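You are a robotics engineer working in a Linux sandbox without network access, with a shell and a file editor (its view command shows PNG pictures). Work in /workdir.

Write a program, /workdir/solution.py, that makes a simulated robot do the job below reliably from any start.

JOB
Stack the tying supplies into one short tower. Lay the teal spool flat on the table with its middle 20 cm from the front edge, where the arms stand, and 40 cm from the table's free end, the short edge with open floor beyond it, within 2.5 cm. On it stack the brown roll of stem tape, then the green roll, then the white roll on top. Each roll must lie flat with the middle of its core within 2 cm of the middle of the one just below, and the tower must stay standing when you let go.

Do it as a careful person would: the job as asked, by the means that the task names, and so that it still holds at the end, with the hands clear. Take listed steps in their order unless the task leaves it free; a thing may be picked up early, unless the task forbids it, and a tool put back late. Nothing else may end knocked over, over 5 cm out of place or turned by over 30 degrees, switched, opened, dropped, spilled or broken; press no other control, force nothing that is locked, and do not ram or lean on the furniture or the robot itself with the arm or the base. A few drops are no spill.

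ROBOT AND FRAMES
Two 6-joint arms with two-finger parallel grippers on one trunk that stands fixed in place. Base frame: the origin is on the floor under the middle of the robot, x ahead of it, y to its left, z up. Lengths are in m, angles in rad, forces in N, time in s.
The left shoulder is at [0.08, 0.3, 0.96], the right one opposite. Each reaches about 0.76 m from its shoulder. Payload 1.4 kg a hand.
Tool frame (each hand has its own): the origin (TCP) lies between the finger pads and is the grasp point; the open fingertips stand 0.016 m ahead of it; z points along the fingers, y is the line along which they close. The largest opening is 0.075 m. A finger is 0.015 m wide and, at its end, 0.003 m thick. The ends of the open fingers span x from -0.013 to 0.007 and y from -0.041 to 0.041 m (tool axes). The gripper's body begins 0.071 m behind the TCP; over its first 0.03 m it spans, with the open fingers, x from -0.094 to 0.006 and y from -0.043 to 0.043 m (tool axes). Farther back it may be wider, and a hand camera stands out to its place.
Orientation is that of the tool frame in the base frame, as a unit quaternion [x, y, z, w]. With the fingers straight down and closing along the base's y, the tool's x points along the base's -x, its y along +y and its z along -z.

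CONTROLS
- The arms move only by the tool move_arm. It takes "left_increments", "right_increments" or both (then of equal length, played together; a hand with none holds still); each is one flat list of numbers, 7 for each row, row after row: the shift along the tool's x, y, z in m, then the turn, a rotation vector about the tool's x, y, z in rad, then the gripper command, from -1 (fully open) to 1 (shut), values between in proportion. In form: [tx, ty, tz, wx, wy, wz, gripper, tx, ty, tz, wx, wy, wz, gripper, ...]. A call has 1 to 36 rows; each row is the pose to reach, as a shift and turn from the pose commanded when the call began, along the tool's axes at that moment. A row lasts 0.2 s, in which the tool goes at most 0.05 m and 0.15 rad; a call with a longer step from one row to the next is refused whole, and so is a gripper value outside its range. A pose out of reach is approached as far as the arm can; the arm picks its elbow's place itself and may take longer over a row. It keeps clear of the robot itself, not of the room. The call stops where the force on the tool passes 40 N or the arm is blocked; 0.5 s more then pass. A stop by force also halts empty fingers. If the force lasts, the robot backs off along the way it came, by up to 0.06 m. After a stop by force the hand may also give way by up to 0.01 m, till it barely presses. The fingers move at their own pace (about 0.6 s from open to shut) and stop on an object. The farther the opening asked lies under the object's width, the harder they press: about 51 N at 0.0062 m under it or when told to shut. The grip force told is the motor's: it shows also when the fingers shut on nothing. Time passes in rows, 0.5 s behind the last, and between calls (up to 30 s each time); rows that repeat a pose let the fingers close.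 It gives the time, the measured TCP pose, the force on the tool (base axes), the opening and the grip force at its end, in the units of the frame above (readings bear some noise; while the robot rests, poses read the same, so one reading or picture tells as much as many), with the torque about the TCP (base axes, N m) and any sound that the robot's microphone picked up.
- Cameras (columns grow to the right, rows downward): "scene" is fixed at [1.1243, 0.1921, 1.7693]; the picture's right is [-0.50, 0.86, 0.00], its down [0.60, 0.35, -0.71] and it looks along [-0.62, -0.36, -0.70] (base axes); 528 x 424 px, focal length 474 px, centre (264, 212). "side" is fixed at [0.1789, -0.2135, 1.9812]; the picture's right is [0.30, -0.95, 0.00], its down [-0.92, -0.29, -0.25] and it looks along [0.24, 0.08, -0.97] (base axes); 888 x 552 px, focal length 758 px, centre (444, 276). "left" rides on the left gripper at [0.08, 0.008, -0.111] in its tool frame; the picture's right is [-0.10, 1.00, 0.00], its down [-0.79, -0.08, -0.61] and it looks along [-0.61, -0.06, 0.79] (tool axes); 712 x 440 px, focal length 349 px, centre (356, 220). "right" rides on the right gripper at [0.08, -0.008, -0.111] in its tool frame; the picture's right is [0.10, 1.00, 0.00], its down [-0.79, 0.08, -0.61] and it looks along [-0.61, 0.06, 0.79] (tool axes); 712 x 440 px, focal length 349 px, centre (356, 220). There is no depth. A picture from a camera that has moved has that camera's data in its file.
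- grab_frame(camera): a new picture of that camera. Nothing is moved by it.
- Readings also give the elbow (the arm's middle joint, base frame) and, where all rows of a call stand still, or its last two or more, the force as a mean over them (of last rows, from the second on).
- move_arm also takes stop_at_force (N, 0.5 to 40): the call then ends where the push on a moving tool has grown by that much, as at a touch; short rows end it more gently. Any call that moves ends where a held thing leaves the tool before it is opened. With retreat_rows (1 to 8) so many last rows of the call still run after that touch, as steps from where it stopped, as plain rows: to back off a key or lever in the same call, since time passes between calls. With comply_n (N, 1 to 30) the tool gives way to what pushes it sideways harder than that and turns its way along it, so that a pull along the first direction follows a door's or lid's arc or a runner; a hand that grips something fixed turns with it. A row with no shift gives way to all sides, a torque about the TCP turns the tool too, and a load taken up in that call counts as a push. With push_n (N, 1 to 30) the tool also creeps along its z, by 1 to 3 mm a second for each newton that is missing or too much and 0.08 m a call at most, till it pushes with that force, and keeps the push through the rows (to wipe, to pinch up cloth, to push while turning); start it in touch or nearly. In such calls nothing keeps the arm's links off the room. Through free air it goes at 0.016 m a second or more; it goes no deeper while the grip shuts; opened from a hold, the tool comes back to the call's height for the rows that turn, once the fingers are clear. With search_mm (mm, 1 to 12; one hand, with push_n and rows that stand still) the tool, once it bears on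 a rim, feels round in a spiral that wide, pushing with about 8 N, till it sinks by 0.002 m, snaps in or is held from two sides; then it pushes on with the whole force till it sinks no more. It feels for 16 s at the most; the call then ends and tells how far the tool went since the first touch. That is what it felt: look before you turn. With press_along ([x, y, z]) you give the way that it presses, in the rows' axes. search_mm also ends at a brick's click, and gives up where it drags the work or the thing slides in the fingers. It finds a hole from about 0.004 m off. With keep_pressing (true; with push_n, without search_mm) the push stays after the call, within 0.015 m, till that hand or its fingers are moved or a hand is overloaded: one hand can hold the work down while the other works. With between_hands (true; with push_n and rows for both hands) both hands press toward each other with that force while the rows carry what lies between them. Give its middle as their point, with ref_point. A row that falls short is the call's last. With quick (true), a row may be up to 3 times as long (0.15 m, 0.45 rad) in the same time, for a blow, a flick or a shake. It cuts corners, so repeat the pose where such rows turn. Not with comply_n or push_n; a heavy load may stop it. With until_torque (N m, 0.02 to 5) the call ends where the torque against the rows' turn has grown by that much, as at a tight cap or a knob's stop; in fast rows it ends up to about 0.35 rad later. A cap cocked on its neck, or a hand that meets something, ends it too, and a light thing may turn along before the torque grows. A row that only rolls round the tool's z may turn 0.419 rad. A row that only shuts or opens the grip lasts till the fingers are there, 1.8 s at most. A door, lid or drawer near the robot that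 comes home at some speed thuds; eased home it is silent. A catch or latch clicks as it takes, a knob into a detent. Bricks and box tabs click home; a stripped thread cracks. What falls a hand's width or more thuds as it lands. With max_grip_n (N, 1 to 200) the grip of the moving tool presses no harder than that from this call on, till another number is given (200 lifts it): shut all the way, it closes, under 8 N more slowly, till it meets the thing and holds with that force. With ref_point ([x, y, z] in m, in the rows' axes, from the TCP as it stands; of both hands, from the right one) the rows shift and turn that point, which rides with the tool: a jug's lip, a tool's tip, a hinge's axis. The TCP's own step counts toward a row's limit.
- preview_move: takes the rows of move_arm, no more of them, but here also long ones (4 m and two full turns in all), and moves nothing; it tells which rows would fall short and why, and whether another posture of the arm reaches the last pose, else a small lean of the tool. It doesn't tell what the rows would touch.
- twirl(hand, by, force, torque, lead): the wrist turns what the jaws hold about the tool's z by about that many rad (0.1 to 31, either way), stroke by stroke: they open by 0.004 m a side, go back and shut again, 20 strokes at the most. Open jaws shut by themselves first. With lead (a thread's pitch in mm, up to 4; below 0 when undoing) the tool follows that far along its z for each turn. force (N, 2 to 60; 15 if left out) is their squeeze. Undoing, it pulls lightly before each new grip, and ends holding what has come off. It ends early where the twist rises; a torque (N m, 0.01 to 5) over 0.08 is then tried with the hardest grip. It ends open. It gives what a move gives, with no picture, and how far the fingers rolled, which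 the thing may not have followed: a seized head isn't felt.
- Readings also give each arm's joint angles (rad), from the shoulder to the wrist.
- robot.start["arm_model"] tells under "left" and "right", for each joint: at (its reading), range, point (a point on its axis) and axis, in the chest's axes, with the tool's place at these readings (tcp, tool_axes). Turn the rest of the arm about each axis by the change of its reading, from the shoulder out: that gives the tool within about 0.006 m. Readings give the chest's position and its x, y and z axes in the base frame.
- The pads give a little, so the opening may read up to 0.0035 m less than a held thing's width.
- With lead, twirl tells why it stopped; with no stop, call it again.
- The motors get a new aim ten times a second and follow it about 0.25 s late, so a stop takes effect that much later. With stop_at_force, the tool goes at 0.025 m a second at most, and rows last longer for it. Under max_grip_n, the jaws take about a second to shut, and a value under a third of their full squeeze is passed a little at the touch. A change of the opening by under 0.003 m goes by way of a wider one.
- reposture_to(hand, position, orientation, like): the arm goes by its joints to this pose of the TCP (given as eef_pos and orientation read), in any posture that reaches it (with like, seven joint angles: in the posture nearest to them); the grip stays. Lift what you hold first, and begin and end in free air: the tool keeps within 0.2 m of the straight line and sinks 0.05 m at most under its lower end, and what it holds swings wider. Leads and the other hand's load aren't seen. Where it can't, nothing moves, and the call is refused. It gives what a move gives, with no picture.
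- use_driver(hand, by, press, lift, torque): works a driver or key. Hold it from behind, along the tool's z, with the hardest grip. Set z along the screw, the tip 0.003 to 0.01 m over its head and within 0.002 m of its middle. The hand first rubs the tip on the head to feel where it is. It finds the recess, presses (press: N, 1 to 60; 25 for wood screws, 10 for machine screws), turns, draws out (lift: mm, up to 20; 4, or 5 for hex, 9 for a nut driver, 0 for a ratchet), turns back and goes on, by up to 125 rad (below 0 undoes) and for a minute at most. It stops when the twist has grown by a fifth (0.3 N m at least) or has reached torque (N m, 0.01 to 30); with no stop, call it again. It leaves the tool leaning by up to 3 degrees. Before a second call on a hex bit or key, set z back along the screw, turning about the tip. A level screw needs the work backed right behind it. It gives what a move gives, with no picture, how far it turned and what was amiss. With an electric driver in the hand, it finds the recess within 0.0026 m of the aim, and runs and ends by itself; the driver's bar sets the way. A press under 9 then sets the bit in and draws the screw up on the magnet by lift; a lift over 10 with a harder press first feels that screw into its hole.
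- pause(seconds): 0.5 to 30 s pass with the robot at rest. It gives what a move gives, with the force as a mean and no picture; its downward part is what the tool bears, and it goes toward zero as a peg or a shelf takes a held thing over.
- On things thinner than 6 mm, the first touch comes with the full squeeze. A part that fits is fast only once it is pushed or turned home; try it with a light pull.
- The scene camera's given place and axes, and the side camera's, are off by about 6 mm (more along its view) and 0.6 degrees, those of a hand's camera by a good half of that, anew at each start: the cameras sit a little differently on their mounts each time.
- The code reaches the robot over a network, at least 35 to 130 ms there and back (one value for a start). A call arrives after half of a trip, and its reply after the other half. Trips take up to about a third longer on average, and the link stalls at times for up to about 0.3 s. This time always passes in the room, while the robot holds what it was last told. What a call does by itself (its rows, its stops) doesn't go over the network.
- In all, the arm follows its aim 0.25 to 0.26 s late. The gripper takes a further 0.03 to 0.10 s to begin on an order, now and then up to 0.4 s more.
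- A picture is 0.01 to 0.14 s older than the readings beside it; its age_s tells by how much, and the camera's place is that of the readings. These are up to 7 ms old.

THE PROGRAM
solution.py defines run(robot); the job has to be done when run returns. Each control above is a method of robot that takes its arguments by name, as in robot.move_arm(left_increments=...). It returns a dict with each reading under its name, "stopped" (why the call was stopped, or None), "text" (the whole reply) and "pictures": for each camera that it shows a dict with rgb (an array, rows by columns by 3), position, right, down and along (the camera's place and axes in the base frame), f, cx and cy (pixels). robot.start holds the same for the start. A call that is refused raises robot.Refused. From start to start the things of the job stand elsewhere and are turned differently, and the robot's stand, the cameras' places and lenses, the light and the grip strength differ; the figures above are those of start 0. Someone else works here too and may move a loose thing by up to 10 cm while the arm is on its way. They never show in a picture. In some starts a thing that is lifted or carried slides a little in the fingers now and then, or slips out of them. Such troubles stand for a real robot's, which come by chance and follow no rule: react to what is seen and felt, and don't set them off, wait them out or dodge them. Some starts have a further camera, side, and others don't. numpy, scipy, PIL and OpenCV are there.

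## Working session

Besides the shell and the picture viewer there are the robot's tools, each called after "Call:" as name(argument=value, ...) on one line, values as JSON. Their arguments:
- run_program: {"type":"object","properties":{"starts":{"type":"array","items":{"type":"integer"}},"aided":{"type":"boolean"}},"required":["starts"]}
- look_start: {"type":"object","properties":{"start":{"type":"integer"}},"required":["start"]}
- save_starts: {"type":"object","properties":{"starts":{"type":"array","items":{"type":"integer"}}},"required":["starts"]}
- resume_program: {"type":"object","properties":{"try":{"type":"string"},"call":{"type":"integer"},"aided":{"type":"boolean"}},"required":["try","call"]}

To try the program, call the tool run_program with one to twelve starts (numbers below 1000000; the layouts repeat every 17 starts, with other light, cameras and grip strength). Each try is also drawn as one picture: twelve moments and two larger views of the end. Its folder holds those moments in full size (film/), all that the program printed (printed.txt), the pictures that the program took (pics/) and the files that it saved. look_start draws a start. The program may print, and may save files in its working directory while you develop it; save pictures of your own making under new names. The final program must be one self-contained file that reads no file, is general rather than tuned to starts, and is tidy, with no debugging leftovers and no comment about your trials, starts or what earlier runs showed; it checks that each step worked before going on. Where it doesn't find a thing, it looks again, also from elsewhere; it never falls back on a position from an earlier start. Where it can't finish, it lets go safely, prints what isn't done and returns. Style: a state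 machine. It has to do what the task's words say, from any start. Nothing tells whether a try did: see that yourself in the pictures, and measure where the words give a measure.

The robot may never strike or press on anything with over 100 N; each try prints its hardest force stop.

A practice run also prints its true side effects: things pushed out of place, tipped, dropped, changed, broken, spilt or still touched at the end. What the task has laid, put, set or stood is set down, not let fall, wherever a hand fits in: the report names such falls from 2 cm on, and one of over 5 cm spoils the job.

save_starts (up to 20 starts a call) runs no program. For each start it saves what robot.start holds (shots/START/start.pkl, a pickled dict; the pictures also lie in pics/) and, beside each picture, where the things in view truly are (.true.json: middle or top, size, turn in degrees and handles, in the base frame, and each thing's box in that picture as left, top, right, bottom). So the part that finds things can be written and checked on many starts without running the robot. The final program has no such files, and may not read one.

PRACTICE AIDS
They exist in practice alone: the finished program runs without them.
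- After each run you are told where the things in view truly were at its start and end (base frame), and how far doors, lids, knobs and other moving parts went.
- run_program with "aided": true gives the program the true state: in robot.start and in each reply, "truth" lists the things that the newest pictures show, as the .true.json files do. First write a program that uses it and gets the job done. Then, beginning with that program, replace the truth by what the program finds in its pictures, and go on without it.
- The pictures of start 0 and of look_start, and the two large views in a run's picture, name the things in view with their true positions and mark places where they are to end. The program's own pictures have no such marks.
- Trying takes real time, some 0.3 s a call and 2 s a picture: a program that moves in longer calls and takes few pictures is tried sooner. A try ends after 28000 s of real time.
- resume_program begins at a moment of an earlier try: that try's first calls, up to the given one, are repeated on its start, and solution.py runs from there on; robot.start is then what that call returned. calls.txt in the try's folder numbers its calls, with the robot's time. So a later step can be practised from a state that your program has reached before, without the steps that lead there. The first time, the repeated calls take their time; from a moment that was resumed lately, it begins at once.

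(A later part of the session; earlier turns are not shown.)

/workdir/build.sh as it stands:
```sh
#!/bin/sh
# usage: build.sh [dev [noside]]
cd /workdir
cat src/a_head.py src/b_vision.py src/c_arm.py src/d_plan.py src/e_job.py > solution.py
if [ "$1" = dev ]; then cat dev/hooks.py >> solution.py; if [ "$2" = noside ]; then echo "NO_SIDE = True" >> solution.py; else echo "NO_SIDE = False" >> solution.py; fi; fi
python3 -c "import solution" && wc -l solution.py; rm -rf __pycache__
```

```bash
cd /workdir && cat src/e_job.py
```

```text
# ---------------------------------------------------------------- the job

MOST_SETBACKS = 15
MOST_DECISIONS = 35
FARTHEST = 0.70                                 # from an arm's pivot: no thing of the job lies beyond
TRAVEL_HEIGHT = 0.10                            # of the fingertips over the bench
CARRY_GAP = 0.013                               # between a carried roll and what it passes over
PRESS = 0.019                                   # an aim so far under a disc's top keeps the fingertips in its hole


class State(Enum):
    SURVEY = auto()                             # find the things from afar
    DECIDE = auto()                             # choose the next step from how the things lie
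    SLIDE = auto()                              # slide a disc with the fingertips in its hole
    PICK = auto()                               # grip a roll
    STACK = auto()                              # set the held roll on the tower
    SET_ASIDE = auto()                          # set the held roll on a bare part of the bench
    INSPECT = auto()                            # measure the tower from near
    RECOVER = auto()                            # get the hand clear after a setback
    DONE = auto()
    GIVE_UP = auto()


@dataclass
class Step:
    """What is being done: with which thing and arm, along which route or with which grip."""
    kind: str
    arm: Arm
    route: np.ndarray = None
    axes: np.ndarray = None
    then: State = State.SURVEY


class Job:
    def __init__(self, robot):
        self.robot = robot
        self.arms = [Arm(robot, side) for side in ("left", "right")]
        self.cameras = [camera for camera in ("side", "scene") if camera in robot.start["pictures"]]
        self.camera_shifts = {}                 # bring the fixed cameras into line with the first one
        self.height = USUAL_BENCH_HEIGHT
        self.bench = None
        self.things = {}                        # the discs by kind, as last seen
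        self.misses = dict.fromkeys(SHAPES, 0)  # how often in a row a hand didn't find each where it was seen
        self.step = None
        self.load = None                        # the held roll in the tool frame
        self.setbacks = self.spool_slides = self.decisions = 0

    def run(self):
        actions = {State.SURVEY: self.survey, State.DECIDE: self.decide, State.SLIDE: self.slide,
                   State.PICK: self.pick, State.STACK: self.stack, State.SET_ASIDE: self.set_aside,
                   State.INSPECT: self.inspect, State.RECOVER: self.recover}
        state = State.SURVEY
        while state not in (State.DONE, State.GIVE_UP):
            try:
                state = actions[state]()
            except (Trouble, self.robot.Refused) as trouble:
                print(f"Setback in {state.name}: {trouble}")
                self.setbacks += 1
                state = State.RECOVER if self.setbacks < MOST_SETBACKS else State.GIVE_UP
        if state is State.GIVE_UP:
            self.let_go()
        self.report()

    # ------------------------------------------------------------ what is known

    def others(self, kind):
        return [disc for other, disc in self.things.items() if other != kind]

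    def raised(self):
        """The rolls that don't lie flat on the bench, the lowest first."""
        kinds = [kind for kind, disc in self.things.items()
                 if disc.bottom[2] > self.height + 0.003 or disc.slope > FLAT]
        return sorted(kinds, key=lambda kind: self.things[kind].top[2])

    def tower(self, tolerance=CORE_AIM):
        """The spool and the rolls that lie on it as they should."""
        tower = ["spool"]
        for kind in STACK_ORDER:
            roll, below = self.things.get(kind), self.things[tower[-1]]
            if (roll is None or roll.slope > FLAT or abs(roll.bottom[2] - below.top[2]) > 0.004
                    or apart(roll.top, below.top) > tolerance):
                break
            tower.append(kind)
        return tower

    def summit(self):
        return max(disc.top[2] for disc in self.things.values())

    def seated(self, disc):
        """A disc that lies nearly flat, put exactly on the nearest level that there is to lie on."""
        if disc.shape == SPOOL:
            return Disc(SPOOL, at_height(disc.top, self.height + SPOOL.height), UP)
        if disc.slope > FLAT:
            return disc
        over_spool = "spool" in self.things and apart(disc.top, self.things["spool"].top) < SPOOL.radius + 0.01
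        levels = self.height + over_spool * SPOOL.height + ROLL.height * np.arange(3)
        return Disc(ROLL, at_height(disc.top, levels[np.abs(levels - disc.bottom[2]).argmin()] + ROLL.height), UP)

    def held(self):
        arm = self.step.arm
        return Disc(ROLL, arm.centre + arm.axes @ self.load.top, arm.axes @ self.load.normal)

    def note_load(self, roll):
        arm = self.step.arm
        self.load = Disc(ROLL, arm.axes.T @ (roll.top - arm.centre), arm.axes.T @ roll.normal)

    def missed(self, kind):
        self.misses[kind] += 1
        return Trouble(f"the {NAMES[kind]} isn't where it was")

    # ------------------------------------------------------------ SURVEY

    def survey(self):
        """Bring the things' places up to date. What is hidden is remembered, until a hand has missed it."""
        found, views = self.look_from_afar()
        for kind in self.raised() if self.misses["spool"] else ():
            del self.things[kind]
        for kind, count in self.misses.items():
            if count:
                self.things.pop(kind, None)
            if count % 3 == 2:
                found.pop(kind, None)
        if "spool" in found:
            for kind in self.raised():
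                self.things[kind].top = self.things[kind].top + found["spool"].top - self.things["spool"].top
            self.things["spool"] = found.pop("spool")
        self.search(["spool"], views)
        spool = self.things["spool"]
        self.things.update({kind: roll for kind, roll in found.items()
                            if apart(roll.top, spool.top) > SPOOL.radius + ROLL.radius - 0.008})
        if self.bench is None:
            self.find_spot(views)
        elif len(self.things) < len(SHAPES):
            self.read_tower(self.nearest_arm(spool.top))
        self.search(STACK_ORDER, views)
        for camera, view in views.items():
            self.bench.note(camera, view, self.things.values())
        return State.DECIDE

    def look_from_afar(self):
        """What the fixed cameras show with the arms out of the way, and their views."""
        self.park(*self.arms)
        found, views = {}, {}
        for camera in self.cameras:
            view = views[camera] = View(self.robot.grab_frame(camera=camera)["pictures"][camera])
            if self.bench is None and not found:
                self.gauge_height(view)
            view.origin = view.origin + self.camera_shifts.get(camera, 0.0)
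            seen = self.likeliest(view, self.height)
            shared = [found[kind].top - seen[kind].top for kind in seen if kind in found]
            if shared and camera not in self.camera_shifts:
                self.camera_shifts[camera] = flat(np.median(shared, axis=0))
                view.origin = view.origin + self.camera_shifts[camera]
                seen = self.likeliest(view, self.height)
            found = seen | found
        return found, views

    def likeliest(self, view, height):
        """Of each kind the best sighting within reach; one where the thing was last is preferred."""
        def merit(sighting):
            value, kind, disc = sighting
            return value + 0.3 * (kind in self.things and apart(disc.top, self.things[kind].top) < 0.015)

        return {kind: disc for _, kind, disc in sorted(far_sightings(view, height), key=merit)
                if apart(disc.top, self.nearest_arm(disc.top).pivot) < FARTHEST}

    def gauge_height(self, view):
        """Take the bench's height from the spool's size in a picture, where it is clearly not the usual one."""
        for height in USUAL_BENCH_HEIGHT + np.array([0.0, -0.08, 0.08, -0.16, 0.16]):
            seen = self.likeliest(view, height)
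            if "spool" in seen and len(seen) > 1:
                gauged = fit_flat_disc(view, seen["spool"], height_spread=0.2).bottom[2]
                self.height = gauged if abs(gauged - USUAL_BENCH_HEIGHT) > 0.035 else USUAL_BENCH_HEIGHT
                return

    def look_from_above(self, arm, point, turned=0.0):
        """A wide view of the bench round a point, from a raised hand."""
        yaw = arm.bearing(point)
        tip = arm.pivot + np.clip(apart(point, arm.pivot) - 0.2, 0.21, 0.36) * heading(yaw)
        self.make_way(arm)
        self.rise(arm)
        arm.go((at_height(tip, self.height + 0.18), hand_axes(yaw + turned, np.radians(22))))
        return arm.look()

    def search(self, kinds, views):
        """Look for those of these things that are still missing with the hands' cameras."""
        for ahead, aside in ((0.45, 0.12), (0.45, -0.12), (0.62, 0.15), (0.62, -0.15), (0.45, 0.33), (0.45, -0.33)):
            missing = [kind for kind in kinds if kind not in self.things]
            if not missing:
                return
            point = np.array([ahead, aside, self.height])
            arm = self.nearest_arm(point)
            view = views[arm.side] = self.look_from_above(arm, point)
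            for kind in missing:
                expected = Disc(SHAPES[kind], point + SHAPES[kind].height * UP, UP, covered=kind == "spool")
                disc = find_near_disc(view, kind, expected, 0.22, self.height)
                if disc:
                    self.things[kind] = Disc(disc.shape, at_height(disc.top, expected.top[2]), UP)
        missing = [NAMES[kind] for kind in kinds if kind not in self.things]
        if missing:
            raise Trouble(f"can't find the {' or the '.join(missing)}")

    def find_spot(self, views):
        """Measure the spool's way to its spot in view after view, until two of them agree."""
        spool, arm = self.things["spool"], self.nearest_arm(self.things["spool"].top)
        ways = [self.way_to_spot(views[camera]) for camera in self.cameras]
        for turned in np.radians((0, 25, -25)):
            if len(ways) > 1 and np.isfinite([agreed(values) for values in np.array(ways).T[:2]]).all():
                break
            view = self.look_from_above(arm, spool.top, turned)
            seen = find_near_disc(view, "spool", spool, 0.07, self.height)
            if seen:
                view.line_up(seen, spool)
                views[arm.side] = view
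                ways.append(self.way_to_spot(view))
        if len(ways) > len(self.cameras) and apart(self.look_from_afar()[0].get("spool", spool).top, spool.top) > 0.006:
            raise Trouble("the spool was moved while the bench was measured")
        ways = np.array(ways)
        if not np.isfinite(ways[:, 1]).any():
            raise Trouble("can't see the bench's edges")
        ahead, aside = (np.nan_to_num(agreed(values), nan=np.nanmedian(values)) for values in ways.T[:2])
        forward = ways[np.nanargmin(np.abs(ways[:, 0] - ahead)), 2]
        spot = spool.bottom + ahead * heading(forward) + aside * heading(forward + np.pi / 2)
        self.bench = Bench(spot, forward, ways[np.nanargmin(np.abs(ways[:, 1] - aside)), 3])

    def way_to_spot(self, view):
        """By one view: how far ahead and to the left the spot lies, which way is ahead, and the free end's side."""
        bare = view.without(self.things.values(), 0.008)
        forward, to_front, to_end = measure_bench(bare, self.things["spool"].bottom)
        return FROM_FRONT_EDGE - to_front, to_end - np.sign(to_end) * FROM_FREE_END, forward, np.sign(to_end)

    # ------------------------------------------------------------ DECIDE

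    def decide(self):
        self.decisions += 1
        if self.decisions > MOST_DECISIONS:
            return State.GIVE_UP
        settled = self.raised() or self.spool_slides >= 3
        on_spot = apart(self.things["spool"].top, self.bench.spot) < (SPOT_LIMIT - 0.007 if settled else SPOT_AIM)
        tower = self.tower() if on_spot else ["spool"]
        due = STACK_ORDER[len(tower) - 1:][:1] if on_spot else ()
        strays = [kind for kind in self.raised() if kind not in tower]
        if strays and self.things[strays[-1]].slope > FLAT:
            return self.plan_slide_aside(strays[-1])
        if strays and tuple(strays) != due:
            return self.plan_pick(strays[-1], self.resting_place(strays[-1]), State.SET_ASIDE)
        if not on_spot:
            return self.plan_spool_slide()
        if due:
            return self.plan_pick(due[0], self.things[tower[-1]].top, State.STACK)
        self.park(*self.arms)
        return State.DONE

    def plan_pick(self, kind, foot, then):
        grip = plan_grip(self.arms, self.bench, self.things[kind], self.others(kind), foot)
        if grip is None:
            return self.plan_slide_aside(kind)
        self.step = Step(kind, grip[0], axes=grip[1], then=then)
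        return State.PICK

    def plan_route(self, kind, end_costs):
        """Make the cheapest slide of a thing the next step, and return its narrowest gap."""
        routes = [(*self.bench.route(arm, self.things[kind], self.others(kind), end_costs), arm) for arm in self.arms]
        cost, route, gap, arm = min(routes, key=lambda option: option[0])
        self.step = Step(kind, arm, route=route)
        return gap if np.isfinite(cost) else -np.inf

    def plan_spool_slide(self):
        """Slide the spool to its spot, unless a roll has to make way first."""
        spot, spool = self.bench.spot, self.things["spool"]
        gap = self.plan_route("spool", 100 * apart(self.bench.cells, spot) / CELL)
        gaps = {kind: apart_from_line(self.things[kind].top, spool.top, spot) - SPOOL.radius - ROLL.radius
                for kind in STACK_ORDER}
        nearest = min(gaps, key=gaps.get)
        if gaps[nearest] < 0.008 and (gap < 0.005 or apart(self.step.route[-1], spot) > CELL):
            return self.plan_slide_aside(nearest)
        return State.SLIDE if np.isfinite(gap) else State.GIVE_UP

    def plan_slide_aside(self, kind):
        return State.SLIDE if np.isfinite(self.plan_route(kind, self.resting_costs(kind))) else State.GIVE_UP

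    def resting_costs(self, kind):
        """How badly each cell suits a roll: it should be roomy, in easy reach and out of the spool's way."""
        cells, spot = self.bench.cells, self.bench.spot
        gaps = np.minimum(*self.bench.gaps(ROLL, self.others(kind)))
        gaps = np.minimum(gaps, apart_from_line(cells, self.things["spool"].top, spot) - SPOOL.radius - ROLL.radius)
        stretch = apart(cells, self.nearest_arm(spot).pivot)
        lacks = (0.03 - gaps, stretch - 0.57, 0.3 - stretch, 0.03 - apart(cells, self.things[kind].top))
        return 200 * np.maximum(lacks, 0).sum(axis=0) / CELL

    def resting_place(self, kind):
        costs = self.resting_costs(kind) + apart(self.bench.cells, self.things[kind].top) / CELL
        return self.bench.cells.reshape(-1, 3)[costs.argmin()]

    # ------------------------------------------------------------ SLIDE

    def slide(self):
        kind, arm, route = self.step.kind, self.step.arm, self.step.route
        top = self.things[kind].top
        axes = arm.axes_towards(top + 0.01 * UP, SLIDING_LEAN)
        if not self.sight(axes):
            return State.DECIDE
        arm.set_grip(SHUT)
        hole = top - 0.003 * facing(axes)
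        arm.settle(hole + 0.013 * UP, axes, tolerance=0.003)
        self.track()
        arm.nudge(hole + 0.005 * UP - arm.tip)
        arm.close_in(hole + 0.005 * UP, tolerance=0.0022)
        self.track()
        arm.sink(top[2] - 0.01)
        arm.nudge(-0.01 * facing(axes))

        points = np.vstack([ndimage.uniform_filter1d(route, 3, axis=0, mode="nearest")[1:-1], route[-1]])
        for leg in np.array_split(points, len(points) // 6 + 1):
            level = max(self.things[kind].top[2] - PRESS, self.height)
            arm.go(*[(at_height(point, level), arm.axes_towards(point + 0.017 * UP, SLIDING_LEAN)) for point in leg],
                   pace=0.012)
            self.check_slid_disc()
        for _ in range(4):
            if apart(self.things[kind].top, route[-1]) > 0.003:
                arm.nudge(flat(route[-1] - self.things[kind].top))
                self.check_slid_disc()
        arm.go((at_height(arm.tip, level), arm.axes), (arm.tip + 0.03 * UP - 0.005 * facing(arm.axes), arm.axes),
               pace=0.008)
        arm.set_grip(OPEN)
        self.spool_slides += kind == "spool"
        return State.SURVEY

    def check_slid_disc(self):
        """See that the fingertips are still in the disc's hole, and where the disc has got to."""
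        kind, arm = self.step.kind, self.step.arm
        last = self.things[kind]
        disc = self.find_again(arm.look(), replace(last, top=at_height(arm.tip, last.top[2])))
        if disc is None or apart(disc.top, arm.tip) > disc.shape.core_radii[0] + 0.005:
            self.misses[kind] += 1
            raise Trouble(f"the {NAMES[kind]} didn't follow the fingertips")
        self.things[kind] = self.seated(disc)

    # ------------------------------------------------------------ PICK, STACK and SET_ASIDE

    def pick(self):
        kind, arm, axes = self.step.kind, self.step.arm, self.step.axes
        if not self.sight(axes):
            return State.DECIDE
        roll = self.things[kind]
        tip = grip_point(roll, yaw_of(axes), self.bench)
        arm.settle(tip - 0.016 * facing(axes) + 0.02 * UP, axes, tolerance=0.003)
        self.track()
        beside = tip + 0.007 * UP
        arm.nudge(beside - arm.tip, pace=0.008)
        for _ in range(3):
            arm.close_in(beside, tolerance=0.0022)
            self.track()
            if apart(arm.tip, tip) < 0.0028:
                break
        arm.sink(tip[2])
        if apart(arm.tip, tip) > 0.007 or arm.tip[2] > tip[2] + 0.004:
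            raise Trouble(f"the fingers didn't get round the {NAMES[kind]}")
        arm.set_grip(SHUT)
        if not -0.006 < arm.opening - 2 * ROLL.radius < 0.003:
            raise Trouble(f"the fingers didn't close on the {NAMES[kind]}")
        self.note_load(roll)
        return self.step.then

    def stack(self):
        kind, arm = self.step.kind, self.step.arm
        below = self.things[("spool", *STACK_ORDER)[STACK_ORDER.index(kind)]]
        self.carry(below.top)
        view, spool = arm.look(), replace(self.things["spool"], covered=True)
        if not self.check_load(view):
            raise Trouble(f"can't see how the {NAMES[kind]} sits in the fingers")
        seen = find_near_disc(view.without([self.held()], 0.002), "spool", spool, 0.04, self.height)
        if seen is None or abs(seen.top[2] - spool.top[2]) > 0.012 or seen.slope > np.radians(5):
            raise self.missed("spool")
        self.misses["spool"] = 0
        arm.correct(seen, spool)
        self.set_down(below.top)
        return State.INSPECT

    def set_aside(self):
        foot = self.resting_place(self.step.kind)
        self.carry(foot)
        self.check_load(self.step.arm.look())
        self.set_down(foot)
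        return State.SURVEY

    def carry(self, foot):
        """Carry the held roll to just short of foot: low, and up only where the tower is near."""
        kind, arm = self.step.kind, self.step.arm
        spool, start = self.things["spool"], self.held().bottom
        tall = [disc for disc in self.others(kind) if disc.top[2] > spool.top[2] + 0.003]
        low = max(spool.top[2] + CARRY_GAP, start[2] + 0.008)
        high = max([low] + [disc.top[2] + CARRY_GAP for disc in tall])
        arm.settle(self.tip_for(at_height(start, low), arm.axes), arm.axes, tolerance=0.004)

        axes, start_axes = self.levelling_axes(foot), arm.axes
        end = foot - max(0.03, stand_off(spool, high, axes)) * facing(axes)
        for share in np.linspace(0, 1, 41):
            gate, gate_axes = start + share * (end - start), turn(share * swing(start_axes, axes)) @ start_axes
            camera = gate + gate_axes @ (HAND_CAMERA - TIP)
            if any(apart_from_line(disc.top, gate, camera) < 0.11 for disc in (*tall, spool)):
                break
        arm.go((self.tip_for(at_height(gate, low), gate_axes), gate_axes), pace=0.025)
        self.check_load(arm.look())
        arm.settle(self.tip_for(at_height(gate, high), gate_axes), gate_axes, tolerance=0.003)
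        axes = self.levelling_axes(foot)
        arm.settle(self.tip_for(at_height(end, high), axes), axes, tolerance=0.005, pace=0.02)

    def levelling_axes(self, foot):
        """The hand's axes at foot that hold the roll as level as the arm's reach allows."""
        lean = np.arctan2(-self.load.normal[0], -self.load.normal[2])
        return self.step.arm.axes_towards(foot + 0.006 * UP, np.clip(lean, np.radians(20), LOWEST_LEAN))

    def tip_for(self, foot, axes):
        """Where the fingertips are when the held roll's lowest point is level with foot and its middle over it."""
        roll = Disc(ROLL, axes @ (self.load.top - TIP), axes @ self.load.normal)
        return foot - roll.bottom + ROLL.radius * np.sin(roll.slope) * UP

    def check_load(self, view):
        """Take on how the roll sits in the fingers now. Returns whether the view shows that."""
        if not self.step.arm.holds:
            raise Trouble(f"the {NAMES[self.step.kind]} has slipped out")
        roll = self.find_again(view, self.held())
        if roll:
            self.note_load(roll)
        return roll is not None

    def set_down(self, foot):
        """Lower the held roll straight onto foot, let go and rise."""
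        kind, arm = self.step.kind, self.step.arm
        axes = self.levelling_axes(foot)
        tip = self.tip_for(foot, axes)
        arm.settle(tip + 0.011 * UP, axes, tolerance=0.0022)
        arm.sink(tip[2] - 0.0005)
        self.things[kind] = Disc(ROLL, at_height(self.held().top, foot[2] + ROLL.height), UP)
        self.load = None
        arm.set_grip(OPEN)
        arm.go((arm.tip + 0.03 * UP - 0.01 * facing(axes), axes), pace=0.01)

    # ------------------------------------------------------------ INSPECT

    def inspect(self):
        self.read_tower(self.step.arm)
        return State.SURVEY

    def read_tower(self, arm):
        """Measure from near how the rolls lie on the spool, from the top down; forget what isn't there."""
        spool = replace(self.things["spool"], covered=True)
        loose = [kind for kind in self.things if kind not in self.raised()]
        guesses = {kind: self.things.get(kind, Disc(ROLL, spool.top + level * ROLL.height * UP, UP))
                   for level, kind in enumerate(STACK_ORDER, 1) if kind not in loose}
        self.hover(arm, spool, arm.bearing(spool.top), max(guess.top[2] for guess in guesses.values()))
        view = arm.look()
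        seen = find_near_disc(view, "spool", spool, 0.06, self.height)
        if seen is None:
            raise self.missed("spool")
        self.misses["spool"] = 0
        view.line_up(seen, spool)
        self.things = {kind: self.things[kind] for kind in loose}
        for kind, guess in reversed(guesses.items()):
            if any(apart(disc.top, guess.top) < 0.06 and disc.top[2] > guess.top[2] + 0.006
                   for disc in self.things.values()):
                roll = replace(follow_covered_disc(view, kind, guess, self.height) or guess, covered=False)
            else:
                lower = (replace(guess, top=at_height(guess.top, height))
                         for height in np.arange(guess.top[2], self.height + 0.01, -ROLL.height))
                roll = next(filter(None, (find_near_disc(view, kind, disc, 0.09, self.height) for disc in lower)), None)
            if roll:
                self.things[kind], self.misses[kind] = self.seated(roll), 0
                view = view.without([roll], 0.001)

    # ------------------------------------------------------------ moving and looking with the hands

    def nearest_arm(self, point):
        return min(self.arms, key=lambda arm: apart(arm.pivot, point))

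    def rise(self, arm):
        climb = self.height + TRAVEL_HEIGHT - arm.tip[2]
        if climb > 0.02:
            first = min(climb, 0.03)
            back = heading(arm.bearing(arm.tip)) * (1.0 if apart(arm.tip, arm.pivot) > 0.4 else 0.2)
            arm.go((arm.tip + first * (UP - 0.3 * back), arm.axes), (arm.tip + climb * (UP - 0.6 * back), arm.axes),
                   pace=0.025)

    def park(self, *arms):
        for arm in arms:
            yaw = arm.outward * np.radians(40)
            tip = at_height(arm.pivot + 0.27 * heading(yaw), self.height + TRAVEL_HEIGHT + 0.015)
            if np.linalg.norm(arm.tip - tip) > 0.06:
                self.rise(arm)
                arm.go((tip, hand_axes(yaw, np.radians(30))), pace=0.045)

    def make_way(self, arm):
        self.park(*(other for other in self.arms if other is not arm))

    def hover(self, arm, disc, yaw, summit=0.0):
        """Bring the hand to where its camera has a good look at a disc; after a setback, to another height."""
        height = max(disc.top[2] + 0.012, self.summit(), summit) + 0.035 + 0.01 * (self.setbacks % 3)
        for back in np.arange(0.04, 0.2, 0.005):
            tip = at_height(disc.top - back * heading(yaw), height)
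            axes = hand_axes(yaw, min(arm.least_lean(tip, yaw), LOWEST_LEAN))
            if arm.reaches(tip, axes) and back > stand_off(disc, height, axes):
                break
        if apart(arm.tip, tip) > 0.1:
            self.make_way(arm)
            self.rise(arm)
            arm.go((at_height(tip - 0.04 * heading(yaw), max(self.height + TRAVEL_HEIGHT, height)), axes), pace=0.045)
        arm.go((tip, axes), pace=0.025)

    def sight(self, axes):
        """Hover by the step's thing and line the arm up with it. Returns False if it lies otherwise than thought."""
        kind, arm = self.step.kind, self.step.arm
        known = self.things[kind]
        self.hover(arm, known, yaw_of(axes))
        seen = find_near_disc(arm.look(), kind, known, 0.055, self.height)
        if seen is None or (apart(seen.top, known.top) > 0.03 and not self.misses[kind]):
            raise self.missed(kind)
        self.misses[kind] = 0
        tilt, lift = angle_between(seen.normal, known.normal), abs(seen.top[2] - known.top[2])
        if (tilt > FLAT or lift > 0.009) if arm.corrected else tilt > 1.6 * FLAT:
            lying = self.seated(seen)
            if abs(lying.top[2] - known.top[2]) > 0.002 or lying.slope > FLAT:
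                self.things[kind] = lying
                return False
        arm.correct(seen, known)
        for other in self.arms:
            if not other.corrected:
                other.bias = flat(arm.bias)
        return True

    def track(self):
        """Line the arm up with the step's thing once more, from closer."""
        kind, arm = self.step.kind, self.step.arm
        seen = follow_disc(arm.look(), self.things[kind])
        if seen is None:
            raise self.missed(kind)
        arm.correct(seen, self.things[kind])

    def find_again(self, view, expected):
        return follow_disc(view, expected) or find_near_disc(view, self.step.kind, expected, 0.03, self.height)

    # ------------------------------------------------------------ RECOVER and the end

    def recover(self):
        """Set down a roll that is still held; else get the hands open and up."""
        if self.load and self.step.arm.holds:
            return State.SET_ASIDE
        if self.load:
            self.things.pop(self.step.kind, None)
            self.load = None
        for arm in self.arms:
            if arm.holds:
                arm.set_grip(OPEN)
            self.rise(arm)
            if arm.grip == SHUT:
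                arm.set_grip(OPEN)
        return State.SURVEY

    def let_go(self):
        """Lower whatever is still held until it rests, and get the hands clear."""
        try:
            if self.load and self.step.arm.holds:
                bottom = self.held().bottom
                under = [disc.top[2] for disc in self.others(self.step.kind)
                         if apart(disc.top, bottom) < disc.shape.radius + ROLL.radius]
                self.set_down(at_height(bottom, max([self.height] + under)))
            self.recover()
            self.park(*self.arms)
        except (Trouble, self.robot.Refused) as trouble:
            print(f"Couldn't get the hands clear: {trouble}")

    def report(self):
        known = self.bench is not None and "spool" in self.things
        tower = self.tower(CORE_LIMIT) if known else []
        undone = [f"the {NAMES[kind]} isn't stacked" for kind in STACK_ORDER if kind not in tower]
        if not known or apart(self.things["spool"].top, self.bench.spot) > SPOT_LIMIT:
            undone.insert(0, "the spool isn't on its spot")
        print(f"Not done: {'; '.join(undone)}." if undone else "Done: the tower stands on its spot.")


def run(robot):
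    Job(robot).run()
```

```bash
cd /workdir && ./build.sh dev && cat dev/hooks.py && cat dev/lg.sh
```

```text
1456 solution.py


# ================================================================ development hooks
import pickle as _pickle, time as _time
np.set_printoptions(precision=4, suppress=True, linewidth=200)
_LOG, _CALLS, _PICS = [], [], []
_print = print
def _log(*a): _LOG.append(" ".join(str(x) for x in a))
def print(*a): _print(*a); _log(*a)
def _mm(v): return (np.asarray(v) * 1e3).round(1)
def _wrap_state(name):
    f = getattr(Job, name)
    def g(self):
        _log("==", name, self.step and (self.step.kind, self.step.arm.side), "t", max(a.reading["time_s"] for a in self.arms))
        r = f(self)
        if name in ("survey", "inspect"):
            _log("   things", {k: (d.top.round(4).tolist(), round(float(np.degrees(d.slope)), 1)) for k, d in self.things.items()}, "spot", self.bench and self.bench.spot)
        if name == "decide" and self.step and self.step.route is not None and r is State.SLIDE:
            _log("   route", self.step.kind, self.step.route[::max(1, len(self.step.route) // 6), :2].round(3).tolist(), self.step.route[-1])
        if name == "decide" and r is State.PICK:
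            a = self.step.axes; _log("   grip yaw off %.0f lean %.0f" % (np.degrees(np.arctan2(facing(a)[1], facing(a)[0]) - self.step.arm.bearing(self.things[self.step.kind].top)), np.degrees(angle_between(a[:, 2], -UP))))
        return r
    setattr(Job, name, g)
for _n in "survey decide slide pick stack set_aside inspect recover".split(): _wrap_state(_n)
_send = Arm.send
def _send2(self, path, **o):
    try: return _send(self, path, **o)
    finally:
        want = path[-1][0] + self.bias + self.level @ path[-1][1] @ TIP
        extra = [l for l in self.reading["text"].split("\n") if not l.startswith(("left_", "right_", "chest", "time", "left joints", "right joints"))]
        _log("     ", self.side[0], len(path), "t", self.reading["time_s"], "tip", self.tip, "lag", _mm(self.tip - want), "F", self.read("contact_force"), "op", self.opening, *extra)
Arm.send = _send2
_view_init = View.__init__
def _view_init2(self, picture):
    _view_init(self, picture); self.number = len(_PICS); _PICS.append({k: v for k, v in picture.items()})
View.__init__ = _view_init2
def _wrap_fit(name, pos):
    f = globals()[name]
    def g(view, *a):
        r = f(view, *a); d = a[pos]
        _CALLS.append((name, view.number, view.origin.copy(), view.axes.copy(), np.packbits(view.open), [(vars(x) | {"shape": x.shape == ROLL}) if isinstance(x, Disc) else x for x in a], r and (vars(r) | {"shape": r.shape == ROLL})))
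        _log("    *", len(_CALLS) - 1, name, "pic", view.number, a[0] if pos else "", "None" if r is None else "d %s slope %.1f q %.2f" % (_mm(r.top - d.top), np.degrees(angle_between(r.normal, d.normal)), r.quality))
        return r
    globals()[name] = g
_wrap_fit("find_near_disc", 1); _wrap_fit("follow_disc", 0); _wrap_fit("follow_covered_disc", 1)
_way = Job.way_to_spot
def _way2(self, view):
    r = _way(self, view); _log("   way", view.number, np.array(r)); return r
Job.way_to_spot = _way2
def _verdict(job):
    r = job.robot.grab_frame(camera="scene"); T = r.get("truth")
    if T: _log("truth", [(t["name"], t.get("centre", t.get("top"))) for t in T if t["name"] in ("trim spool", "stem tape", "bouquet table")])
def run(robot):
    job = Job(robot)
    if NO_SIDE: job.cameras = ["scene"]
    try: job.run(); _verdict(job)
    finally:
        _log("bias", [(_mm(a.bias), a.camera_error is not None and _mm(a.camera_error)) for a in job.arms])
        open("log.txt", "w").write("\n".join(_LOG) + "\n")
        _pickle.dump((_PICS, _CALLS), open("dump.pkl", "wb"))
#!/bin/sh
# lg.sh run from to : compact log
sed -n "$2,$3p" /workdir/runs/$1/log.txt | sed -E 's/  +/ /g; s/\[ /[/g; s/ \]/]/g; s/ F \[[^]]*\]//; s/find_near_disc/near/; s/follow_disc/fol/; s/follow_covered_disc/cov/; s/ t [0-9.]+ tip/ tip/; s/ op 0\.0(00[0-9]|7[45][0-9]*)?$//' | cut -c1-${4:-210}
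```

Call:
run_program(starts=[0,1,6,14], aided=true)

```text
start 0: the program ran to its end; ended at 181 s after 156 calls; force stops 0; side effects: none; picture: runs/014_start0/film.png
truly, at the start (base frame, m): trim spool middle [0.467, 0.115, 0.91], turned -16.0 degrees; bouquet table top [0.63, -0.1, 0.9], turned -90.0 degrees; stem tape middle [0.417, -0.154, 0.906], turned 16.0 degrees; stem tape middle [0.408, -0.019, 0.906], turned 93.0 degrees; stem tape middle [0.513, -0.162, 0.906], turned 95.0 degrees; aspidistra leaf middle [0.449, -0.395, 0.909], turned -85.0 degrees; leaf shine spray middle [0.652, -0.28, 1.012], turned 110.0 degrees; leaf shine spray trigger middle [0.662, -0.309, 1.08], turned to -0.0 degrees (shut 0.0, open 20.0)
truly, at the end (base frame, m): trim spool middle [0.559, -0.046, 0.91], turned -24.0 degrees; bouquet table top [0.63, -0.1, 0.9], turned -90.0 degrees; stem tape middle [0.56, -0.045, 0.926], turned 19.0 degrees; stem tape middle [0.561, -0.045, 0.939], turned 82.0 degrees; stem tape middle [0.566, -0.043, 0.952], turned 106.0 degrees; aspidistra leaf middle [0.449, -0.395, 0.909], turned -85.0 degrees
truly, parts that move: leaf shine spray trigger turns from 0 (shut) to 20 (open) degrees: -0 at the start, -0 to -0 on the way, -0 at the end
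Setback in SLIDE: the spool isn't where it was
Done: the tower stands on its spot.

start 1: the program ran to its end; ended at 173 s after 147 calls; force stops 0; side effects: none; picture: runs/014_start1/film.png
truly, at the start (base frame, m): trim spool middle [0.47, 0.157, 0.91], turned -90.0 degrees; bouquet table top [0.63, -0.1, 0.9], turned -90.0 degrees; stem tape middle [0.414, -0.04, 0.906], turned -144.0 degrees; stem tape middle [0.528, 0.048, 0.906], turned 95.0 degrees; stem tape middle [0.52, -0.153, 0.906], turned -90.0 degrees; aspidistra leaf middle [0.487, -0.358, 0.909], turned -85.0 degrees; leaf shine spray middle [0.69, -0.243, 1.012], turned 110.0 degrees; leaf shine spray trigger middle [0.7, -0.272, 1.08], turned to -0.0 degrees (shut 0.0, open 20.0)
truly, at the end (base frame, m): trim spool middle [0.563, -0.041, 0.91], turned -116.0 degrees; bouquet table top [0.63, -0.1, 0.9], turned -90.0 degrees; stem tape middle [0.564, -0.043, 0.926], turned -153.0 degrees; stem tape middle [0.565, -0.042, 0.939], turned 89.0 degrees; stem tape middle [0.569, -0.043, 0.952], turned -81.0 degrees; aspidistra leaf middle [0.487, -0.358, 0.909], turned -85.0 degrees
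truly, parts that move: leaf shine spray trigger turns from 0 (shut) to 20 (open) degrees: -0 at the start, -0 to -0 on the way, -0 at the end
Done: the tower stands on its spot.

start 6: the program ran to its end; ended at 163 s after 143 calls; force stops 0; side effects: none; picture: runs/014_start6/film.png
truly, at the start (base frame, m): trim spool middle [0.506, 0.213, 0.91], turned -4.0 degrees; bouquet table top [0.73, 0.0, 0.9], turned -90.0 degrees; stem tape middle [0.501, -0.008, 0.906], turned -158.0 degrees; stem tape middle [0.545, 0.088, 0.906], turned 82.0 degrees; stem tape middle [0.589, -0.09, 0.906], turned -90.0 degrees; aspidistra leaf middle [0.556, -0.295, 0.909], turned -85.0 degrees; leaf shine spray middle [0.759, -0.18, 1.012], turned 110.0 degrees; leaf shine spray trigger middle [0.769, -0.209, 1.08], turned to -0.0 degrees (shut 0.0, open 20.0)
truly, at the end (base frame, m): trim spool middle [0.657, 0.05, 0.91], turned -13.0 degrees; bouquet table top [0.73, 0.0, 0.9], turned -90.0 degrees; stem tape middle [0.658, 0.046, 0.926], turned -146.0 degrees; stem tape middle [0.665, 0.04, 0.939], turned 82.0 degrees; stem tape middle [0.672, 0.032, 0.952], turned -78.0 degrees; aspidistra leaf middle [0.556, -0.295, 0.909], turned -85.0 degrees
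truly, parts that move: leaf shine spray trigger turns from 0 (shut) to 20 (open) degrees: -0 at the start, -0 to -0 on the way, -0 at the end
Done: the tower stands on its spot.

start 14: the program ran to its end; ended at 187 s after 158 calls; force stops 0; side effects: none; picture: runs/014_start14/film.png
truly, at the start (base frame, m): trim spool middle [0.42, 0.21, 0.91], turned -90.0 degrees; bouquet table top [0.58, -0.05, 0.9], turned -90.0 degrees; stem tape middle [0.39, -0.03, 0.906], turned -90.0 degrees; stem tape middle [0.398, 0.064, 0.906], turned -93.0 degrees; stem tape middle [0.47, -0.1, 0.906], turned -90.0 degrees; aspidistra leaf middle [0.437, -0.305, 0.909], turned -85.0 degrees
truly, at the end (base frame, m): trim spool middle [0.51, -0.003, 0.91], turned -116.0 degrees; bouquet table top [0.58, -0.05, 0.9], turned -90.0 degrees; stem tape middle [0.511, 0.0, 0.926], turned -95.0 degrees; stem tape middle [0.515, 0.002, 0.939], turned -92.0 degrees; stem tape middle [0.517, 0.004, 0.952], turned -83.0 degrees; aspidistra leaf middle [0.437, -0.305, 0.909], turned -85.0 degrees
truly, parts that move: leaf shine spray trigger turns from 0 (shut) to 20 (open) degrees: -0 at the start, -0 to -0 on the way, -0 at the end
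Setback in SLIDE: the spool isn't where it was
Done: the tower stands on its spot.
```

```bash
cd /workdir && wc -l runs/014_start6/log.txt && dev/lg.sh 014_start6 1 260 170
```

```text
178 runs/014_start6/log.txt
== survey None t 0.0
 l 7 tip [0.3752 0.3 0.9933] lag [-0.4 0.1 -6.7]
 l 8 tip [0.2662 0.4751 1.0147] lag [-0.4 1.5 -0.3]
 r 7 tip [0.3744 -0.3008 0.9963] lag [-1. -0.6 -3.7]
 r 8 tip [0.2671 -0.4736 1.0161] lag [0.4 -0.1 1.1]
 way 0 [0.1541 -0.1587 -0.0042 1.]
 way 1 [0.1517 -0.1576 0.0081 1.]
 things {'spool': ([0.5019, 0.2184, 0.919], 0.0), 'white': ([0.5831, -0.0832, 0.9127], 0.0), 'green': ([0.5406, 0.0937, 0.9127], 0.0), 'brown': ([0.4962, -0.002, 0.9127],
== decide None t 8.3
 route spool [[0.5, 0.22], [0.525, 0.22], [0.565, 0.205], [0.61, 0.18], [0.635, 0.15], [0.649, 0.11], [0.649, 0.085]] [0.6541 0.0596 0.9]
== slide ('spool', 'left') t 8.3
 l 8 tip [0.4087 0.2364 0.9974] lag [-4.7 1.6 -2.6]
 l 3 tip [0.448 0.2283 0.9651] lag [-4.7 0.8 -0.9]
 * 0 near pic 2 spool d [2.7 -11.2 -3.6] slope 2.9 q 0.91
 l 2 tip [0.4469 0.2366 0.9694] lag [-2. 0.2 0.2]
 l 5 tip [0.4977 0.2199 0.9373] lag [-1.2 0.9 5.3]
 l 1 tip [0.4998 0.2198 0.9335] lag [-0.1 1.5 5.2]
 * 1 fol pic 3 d [1.9 3.2 -0.] slope 0.6 q 0.95
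 l 2 tip [0.4987 0.2179 0.9242] lag [-0.3 0.4 5.4]
 * 2 fol pic 4 d [0.1 1.1 -0.1] slope 0.0 q 0.94
 l 3 tip [0.5009 0.2163 0.9132] lag [1.9 -0.1 6.9]
 l 2 tip [0.5033 0.2157 0.913] lag [4.3 -0.6 11.9]
 l 1 tip [0.5064 0.2156 0.9131] lag [7.4 -0.8 17.]
 l 3 tip [0.506 0.2154 0.9128] lag [16.9 -2.8 16.8]
 l 7 tip [0.535 0.2161 0.9141] lag [5.2 -4.1 14.1]
 * 3 fol pic 5 d [-0.6 1.7 -0.2] slope 0.3 q 0.97
 l 6 tip [0.5886 0.197 0.9148] lag [3.9 2.1 14.8]
 * 4 fol pic 6 d [-0.4 2. 0.5] slope 0.2 q 0.98
 l 6 tip [0.631 0.1695 0.9159] lag [6.4 4.7 15.9]
 * 5 fol pic 7 d [-1. 2.3 1.] slope 0.1 q 0.99
 l 6 tip [0.6538 0.1208 0.9144] lag [6.1 4.5 14.4]
 * 6 fol pic 8 d [1.2 2.3 1.2] slope 0.2 q 0.97
 l 5 tip [0.6579 0.0978 0.9165] lag [8.6 8.1 16.5]
 * 7 fol pic 9 d [1.7 3.3 1.8] slope 0.2 q 0.94
 l 5 tip [0.6588 0.0675 0.9175] lag [4.7 7.9 17.5]
 * 8 fol pic 10 d [1.8 4.5 1.7] slope 0.5 q 0.95
 l 3 tip [0.6551 0.0531 0.9188] lag [7.4 5.9 18.8]
 * 9 fol pic 11 d [2.2 5.4 1.5] slope 0.5 q 0.94
 l 1 tip [0.6561 0.0525 0.9185] lag [11.5 4.2 18.5]
 * 10 fol pic 12 d [1.8 4.9 2.1] slope 0.5 q 0.89
 l 1 tip [0.656 0.0526 0.9184] lag [15.3 2.1 18.4]
 * 11 fol pic 13 d [1.7 5.1 1.8] slope 0.5 q 0.92
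 l 1 tip [0.6529 0.0527 0.9184] lag [15.7 0.3 18.4]
 * 12 fol pic 14 d [1.6 5.1 2.] slope 0.6 q 0.85
 l 9 tip [0.6485 0.0563 0.9356] lag [0.3 1.7 -12.8]
 l 2 tip [0.6477 0.0555 0.938] lag [-0.6 1. -10.4]
== survey ('spool', 'left') t 48.7
 l 3 tip [0.6155 0.0693 0.9971] lag [2.2 -0.5 -2.9]
 l 12 tip [0.2653 0.4731 1.0109] lag [-1.3 -0.4 -4.1]
 things {'spool': ([0.6512, 0.0553, 0.919], 0.0), 'white': ([0.5831, -0.0832, 0.9127], 0.0), 'green': ([0.5406, 0.0936, 0.9127], 0.0), 'brown': ([0.4962, -0.002, 0.9127],
== decide ('spool', 'left') t 52.9
 grip yaw off -0 lean 43
== pick ('brown', 'left') t 52.9
 l 11 tip [0.4301 0.0461 1.0028] lag [-0.2 2.6 2.8]
 l 3 tip [0.4601 0.0247 0.9607] lag [-3.2 4. 1.]
 * 13 near pic 17 brown d [-2. -2.3 -0.1] slope 1.2 q 0.94
 l 3 tip [0.4809 0.0098 0.9165] lag [0.3 1. -5.3]
 l 1 tip [0.4805 0.0094 0.9179] lag [0.2 1.3 -7.6]
 * 14 fol pic 18 d [0.5 0.7 0.8] slope 0.5 q 0.79
 l 3 tip [0.4922 0.0005 0.9184] lag [-1.3 2.1 2.]
 l 2 tip [0.4941 -0.0013 0.9172] lag [-0.4 0.9 7.5]
 l 2 tip [0.4937 -0.0003 0.9104] lag [-0.6 1.2 6.5]
 * 15 fol pic 19 d [0.9 1.6 -0.3] slope 0.1 q 0.79
 l 2 tip [0.4934 -0.0029 0.9021] lag [0.1 0.2 7.8]
 l 2 tip [0.4937 -0.0025 0.9019] lag [0.4 0.6 7.6] op 0.0649
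== stack ('brown', 'left') t 67.8
 l 3 tip [0.4896 0.0002 0.9188] lag [-4.1 2.7 -15.1] op 0.0649
 l 3 tip [0.4951 -0.0039 0.9377] lag [-1.5 0.5 -6.7] op 0.0649
 l 3 tip [0.5397 0.0265 0.9339] lag [-4.9 1.7 -0.7] op 0.0649
 * 16 fol pic 20 d [-1. -1.7 0.7] slope 0.6 q 0.86
 l 1 tip [0.5417 0.0271 0.9346] lag [-4. 0.5 0.6] op 0.0649
 l 1 tip [0.5452 0.0261 0.9342] lag [-3.3 -0.2 0.7] op 0.0649
 l 5 tip [0.6191 0.0648 0.9372] lag [-2.8 -3. 1.6] op 0.0649
 * 17 fol pic 21 d [-0.1 0.2 0.1] slope 0.2 q 0.83
 * 18 near pic 21 spool d [2.5 2.3 1.5] slope 0.6 q 0.95
 l 3 tip [0.6459 0.0529 0.9376] lag [-3.9 -3.2 4.1] op 0.0649
 l 1 tip [0.6495 0.0557 0.9344] lag [-3. -2.7 3.8] op 0.0649
 l 3 tip [0.6521 0.0552 0.9231] lag [-0.4 -3.2 5.9] op 0.0649
 l 1 tip [0.6524 0.0548 0.9227] lag [-0. -3.6 7.6] op 0.0649
 l 2 tip [0.6551 0.0539 0.9211] lag [2.7 -4.5 6.]
 l 4 tip [0.645 0.0571 0.9369] lag [-0.8 -0.6 -14.1]
== inspect ('brown', 'left') t 82.3
 l 3 tip [0.597 0.0777 0.9596] lag [1.3 -0.5 -7.1]
 * 19 near pic 22 spool d [-2.9 -2.2 -0.4] slope 0.7 q 0.89
 * 20 near pic 22 brown d [1. -3.5 -0.5] slope 0.3 q 0.87
 things {'spool': ([0.6512, 0.0553, 0.919], 0.0), 'white': ([0.5831, -0.0832, 0.9127], 0.0), 'green': ([0.5406, 0.0936, 0.9127], 0.0), 'brown': ([0.6538, 0.0511, 0.9317],
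== survey ('brown', 'left') t 83.5
 l 2 tip [0.575 0.0864 0.9993] lag [0.5 -0.6 -0.7]
 l 11 tip [0.2694 0.475 1.0174] lag [2.7 1.5 2.4]
 things {'spool': ([0.6511, 0.0554, 0.919], 0.0), 'white': ([0.5831, -0.0832, 0.9127], 0.0), 'green': ([0.5406, 0.0935, 0.9127], 0.0), 'brown': ([0.6538, 0.0512, 0.9317],
== decide ('brown', 'left') t 88.9
 grip yaw off -0 lean 46
== pick ('green', 'left') t 88.9
 l 10 tip [0.4646 0.1242 1.0017] lag [-2.4 -0.8 1.7]
 l 3 tip [0.4986 0.1117 0.9688] lag [-5.2 2.5 2.1]
 * 21 near pic 25 green d [-2.8 -3.8 -2.4] slope 1.0 q 0.92
 l 4 tip [0.523 0.1017 0.9154] lag [-0.1 0.7 -6.4]
 l 1 tip [0.5227 0.1019 0.9156] lag [-0.5 1.4 -10.7]
 l 1 tip [0.5228 0.1013 0.9197] lag [-0.6 1.5 -10.9]
 * 22 fol pic 26 d [-0.1 0.5 1.6] slope 0.6 q 0.79
 l 3 tip [0.536 0.0945 0.9193] lag [-2.4 1.4 -0.4]
 l 2 tip [0.5389 0.0937 0.917] lag [-0.8 0.5 4.7]
 l 2 tip [0.5392 0.0942 0.9125] lag [0.3 0.3 6.]
 l 1 tip [0.5382 0.0943 0.9093] lag [0.3 0. 5.4]
 * 23 fol pic 27 d [1. 1.1 -0.4] slope 0.3 q 0.86
 l 2 tip [0.5379 0.0931 0.9018] lag [0.9 0. 6.4]
 l 2 tip [0.5378 0.0929 0.9017] lag [0.8 -0.2 6.3] op 0.0646
== stack ('green', 'left') t 105.2
 l 3 tip [0.5344 0.0945 0.9189] lag [-3.4 1.6 -14.8] op 0.0646
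 l 3 tip [0.5386 0.093 0.9332] lag [-1.6 1.1 -10.9] op 0.0646
 l 1 tip [0.5443 0.0909 0.9366] lag [-1.7 0.9 2.4] op 0.0646
 * 24 fol pic 28 d [-1.9 -1. 0.3] slope 0.4 q 0.79
 l 1 tip [0.5458 0.0905 0.9469] lag [-2.3 -0.5 0.1] op 0.0646
 l 4 tip [0.6176 0.0625 0.95] lag [-4.3 -2.2 2.4] op 0.0646
 l 1 tip [0.6211 0.0641 0.9462] lag [-3.8 -2.2 0.3] op 0.0646
 * 25 fol pic 29 d [0.7 -0.6 -0.2] slope 0.7 q 0.74
 * 26 near pic 29 spool d [1.7 1.5 1.2] slope 0.7 q 0.97
 l 3 tip [0.6498 0.0511 0.9492] lag [-2.4 -1.1 2.9] op 0.0646
 l 1 tip [0.6509 0.0513 0.9463] lag [-3. -1.6 2.] op 0.0646
 l 3 tip [0.6544 0.0502 0.9367] lag [0.5 -2.7 4.9] op 0.0646
 l 1 tip [0.6562 0.05 0.9368] lag [2.3 -2.9 7.9] op 0.0646
 l 1 tip [0.6568 0.0496 0.9366] lag [2.9 -3.3 10.8] op 0.0646
 l 1 tip [0.6582 0.0484 0.9366] lag [4.3 -4.5 13.6] op 0.0646
 l 2 tip [0.6571 0.0493 0.9331] lag [3.2 -3.6 10.1]
 l 5 tip [0.6471 0.0525 0.9571] lag [-0.7 -0.7 -6.]
== inspect ('green', 'left') t 120.3
 l 3 tip [0.5812 0.082 0.9711] lag [-0.6 -2.1 -8.3]
 * 27 near pic 30 spool d [-2.4 -2.3 2.4] slope 0.8 q 0.86
 * 28 near pic 30 green d [1.5 -3.2 -0.1] slope 0.4 q 0.85
 * 29 cov pic 30 brown d [-0.8 0.2 -0.] slope 0.0 q 0.94
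 things {'spool': ([0.6511, 0.0554, 0.919], 0.0), 'white': ([0.5831, -0.0832, 0.9127], 0.0), 'green': ([0.6602, 0.0446, 0.9444], 0.0), 'brown': ([0.6531, 0.0514, 0.9317],
== survey ('green', 'left') t 121.5
 l 2 tip [0.5654 0.0888 0.9922] lag [0.2 0.1 -7.8]
 l 11 tip [0.2676 0.4744 1.0143] lag [1. 0.9 -0.7]
 things {'spool': ([0.6513, 0.0552, 0.919], 0.0), 'white': ([0.5832, -0.0832, 0.9127], 0.0), 'green': ([0.6604, 0.0444, 0.9444], 0.0), 'brown': ([0.6533, 0.0512, 0.9317],
== decide ('green', 'left') t 127.3
 grip yaw off -0 lean 48
== pick ('white', 'left') t 127.3
 l 13 tip [0.5036 -0.0238 1.0034] lag [1.1 0.3 3.4]
 l 2 tip [0.5353 -0.0476 0.9841] lag [0.5 0.2 4.7]
 * 30 near pic 33 white d [-4.5 -3.9 -0.] slope 0.6 q 0.83
 l 5 tip [0.5689 -0.0699 0.9306] lag [1.1 2.1 8.8]
 l 2 tip [0.5685 -0.071 0.9234] lag [1.4 2.5 7.8]
 * 31 fol pic 34 d [1.9 1. 0.4] slope 0.5 q 0.81
 l 3 tip [0.5803 -0.0822 0.9065] lag [1. 1.7 5.5]
 * 32 fol pic 35 d [1.3 0.9 0.3] slope 0.0 q 0.76
 l 2 tip [0.5789 -0.0832 0.9015] lag [0.9 1.6 6.2]
 l 2 tip [0.5802 -0.0839 0.9017] lag [2.1 0.9 6.4] op 0.0648
== stack ('white', 'left') t 141.1
 l 3 tip [0.5781 -0.0819 0.9306] lag [-2.1 2. -3.2] op 0.0648
 l 2 tip [0.5838 -0.0376 0.92] lag [-3. 1.2 -14.] op 0.0648
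 * 33 fol pic 36 d [-2.1 -1.4 0.3] slope 0.3 q 0.89
 l 2 tip [0.5882 -0.0382 0.9558] lag [-0.7 -0.8 -3.4] op 0.0648
 l 6 tip [0.6029 0.0681 0.9503] lag [-1.4 -0.2 -10.2] op 0.0648
 l 2 tip [0.6032 0.0687 0.9522] lag [-2.1 0.4 -15.4] op 0.0648
 l 2 tip [0.6046 0.0681 0.9609] lag [-1.4 0.1 -12.4] op 0.0648
 * 34 fol pic 37 d [-1.1 -0.3 0.5] slope 0.3 q 0.83
 * 35 near pic 37 spool d [0.4 0.3 -0.1] slope 0.4 q 0.94
 l 5 tip [0.6588 0.0449 0.9611] lag [-1.7 -0.2 3.1] op 0.0648
 l 1 tip [0.6595 0.0445 0.9596] lag [-2.2 -0.8 3.8] op 0.0648
 l 3 tip [0.6642 0.0429 0.9474] lag [2.6 -2.4 5.7] op 0.0648
 l 1 tip [0.6643 0.0424 0.947] lag [2.6 -2.9 7.3] op 0.0648
 l 2 tip [0.664 0.0427 0.9467] lag [2.4 -2.6 7.]
 l 4 tip [0.6549 0.047 0.9671] lag [0.1 0.4 -9.6]
== inspect ('white', 'left') t 155.8
 l 4 tip [0.5735 0.0858 0.9854] lag [0.7 -1.9 -6.7]
 * 36 near pic 38 spool d [-2.6 -1.1 1.3] slope 1.0 q 0.81
 * 37 near pic 38 white d [1.4 -4.3 1.7] slope 1.3 q 0.75
 * 38 cov pic 38 green d [-0.6 0.5 0.] slope 0.0 q 0.92
 * 39 cov pic 38 brown d [0.1 0.1 -0.] slope 0.0 q 0.89
 things {'spool': ([0.6513, 0.0552, 0.919], 0.0), 'white': ([0.6646, 0.0377, 0.9571], 0.0), 'green': ([0.6598, 0.0449, 0.9444], 0.0), 'brown': ([0.6534, 0.0512, 0.9317], 
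== survey ('white', 'left') t 157.3
 l 11 tip [0.2686 0.4751 1.0115] lag [2. 1.5 -3.5]
 things {'spool': ([0.6512, 0.0553, 0.919], 0.0), 'white': ([0.6645, 0.0377, 0.9571], 0.0), 'green': ([0.6597, 0.0449, 0.9444], 0.0), 'brown': ([0.6533, 0.0513, 0.9317], 
== decide ('white', 'left') t 161.2
Done: the tower stands on its spot.
truth [('trim spool', [0.657, 0.05, 0.91]), ('bouquet table', [0.73, 0.0, 0.9]), ('stem tape', [0.658, 0.046, 0.926]), ('stem tape', [0.665, 0.04, 0.939]), ('stem tape', 
bias [(array([-8.5, 3.3, 0.9]), array([-0.3, 5. , -4.1])), (array([-5.3, 5.1, 0.]), False)]
```

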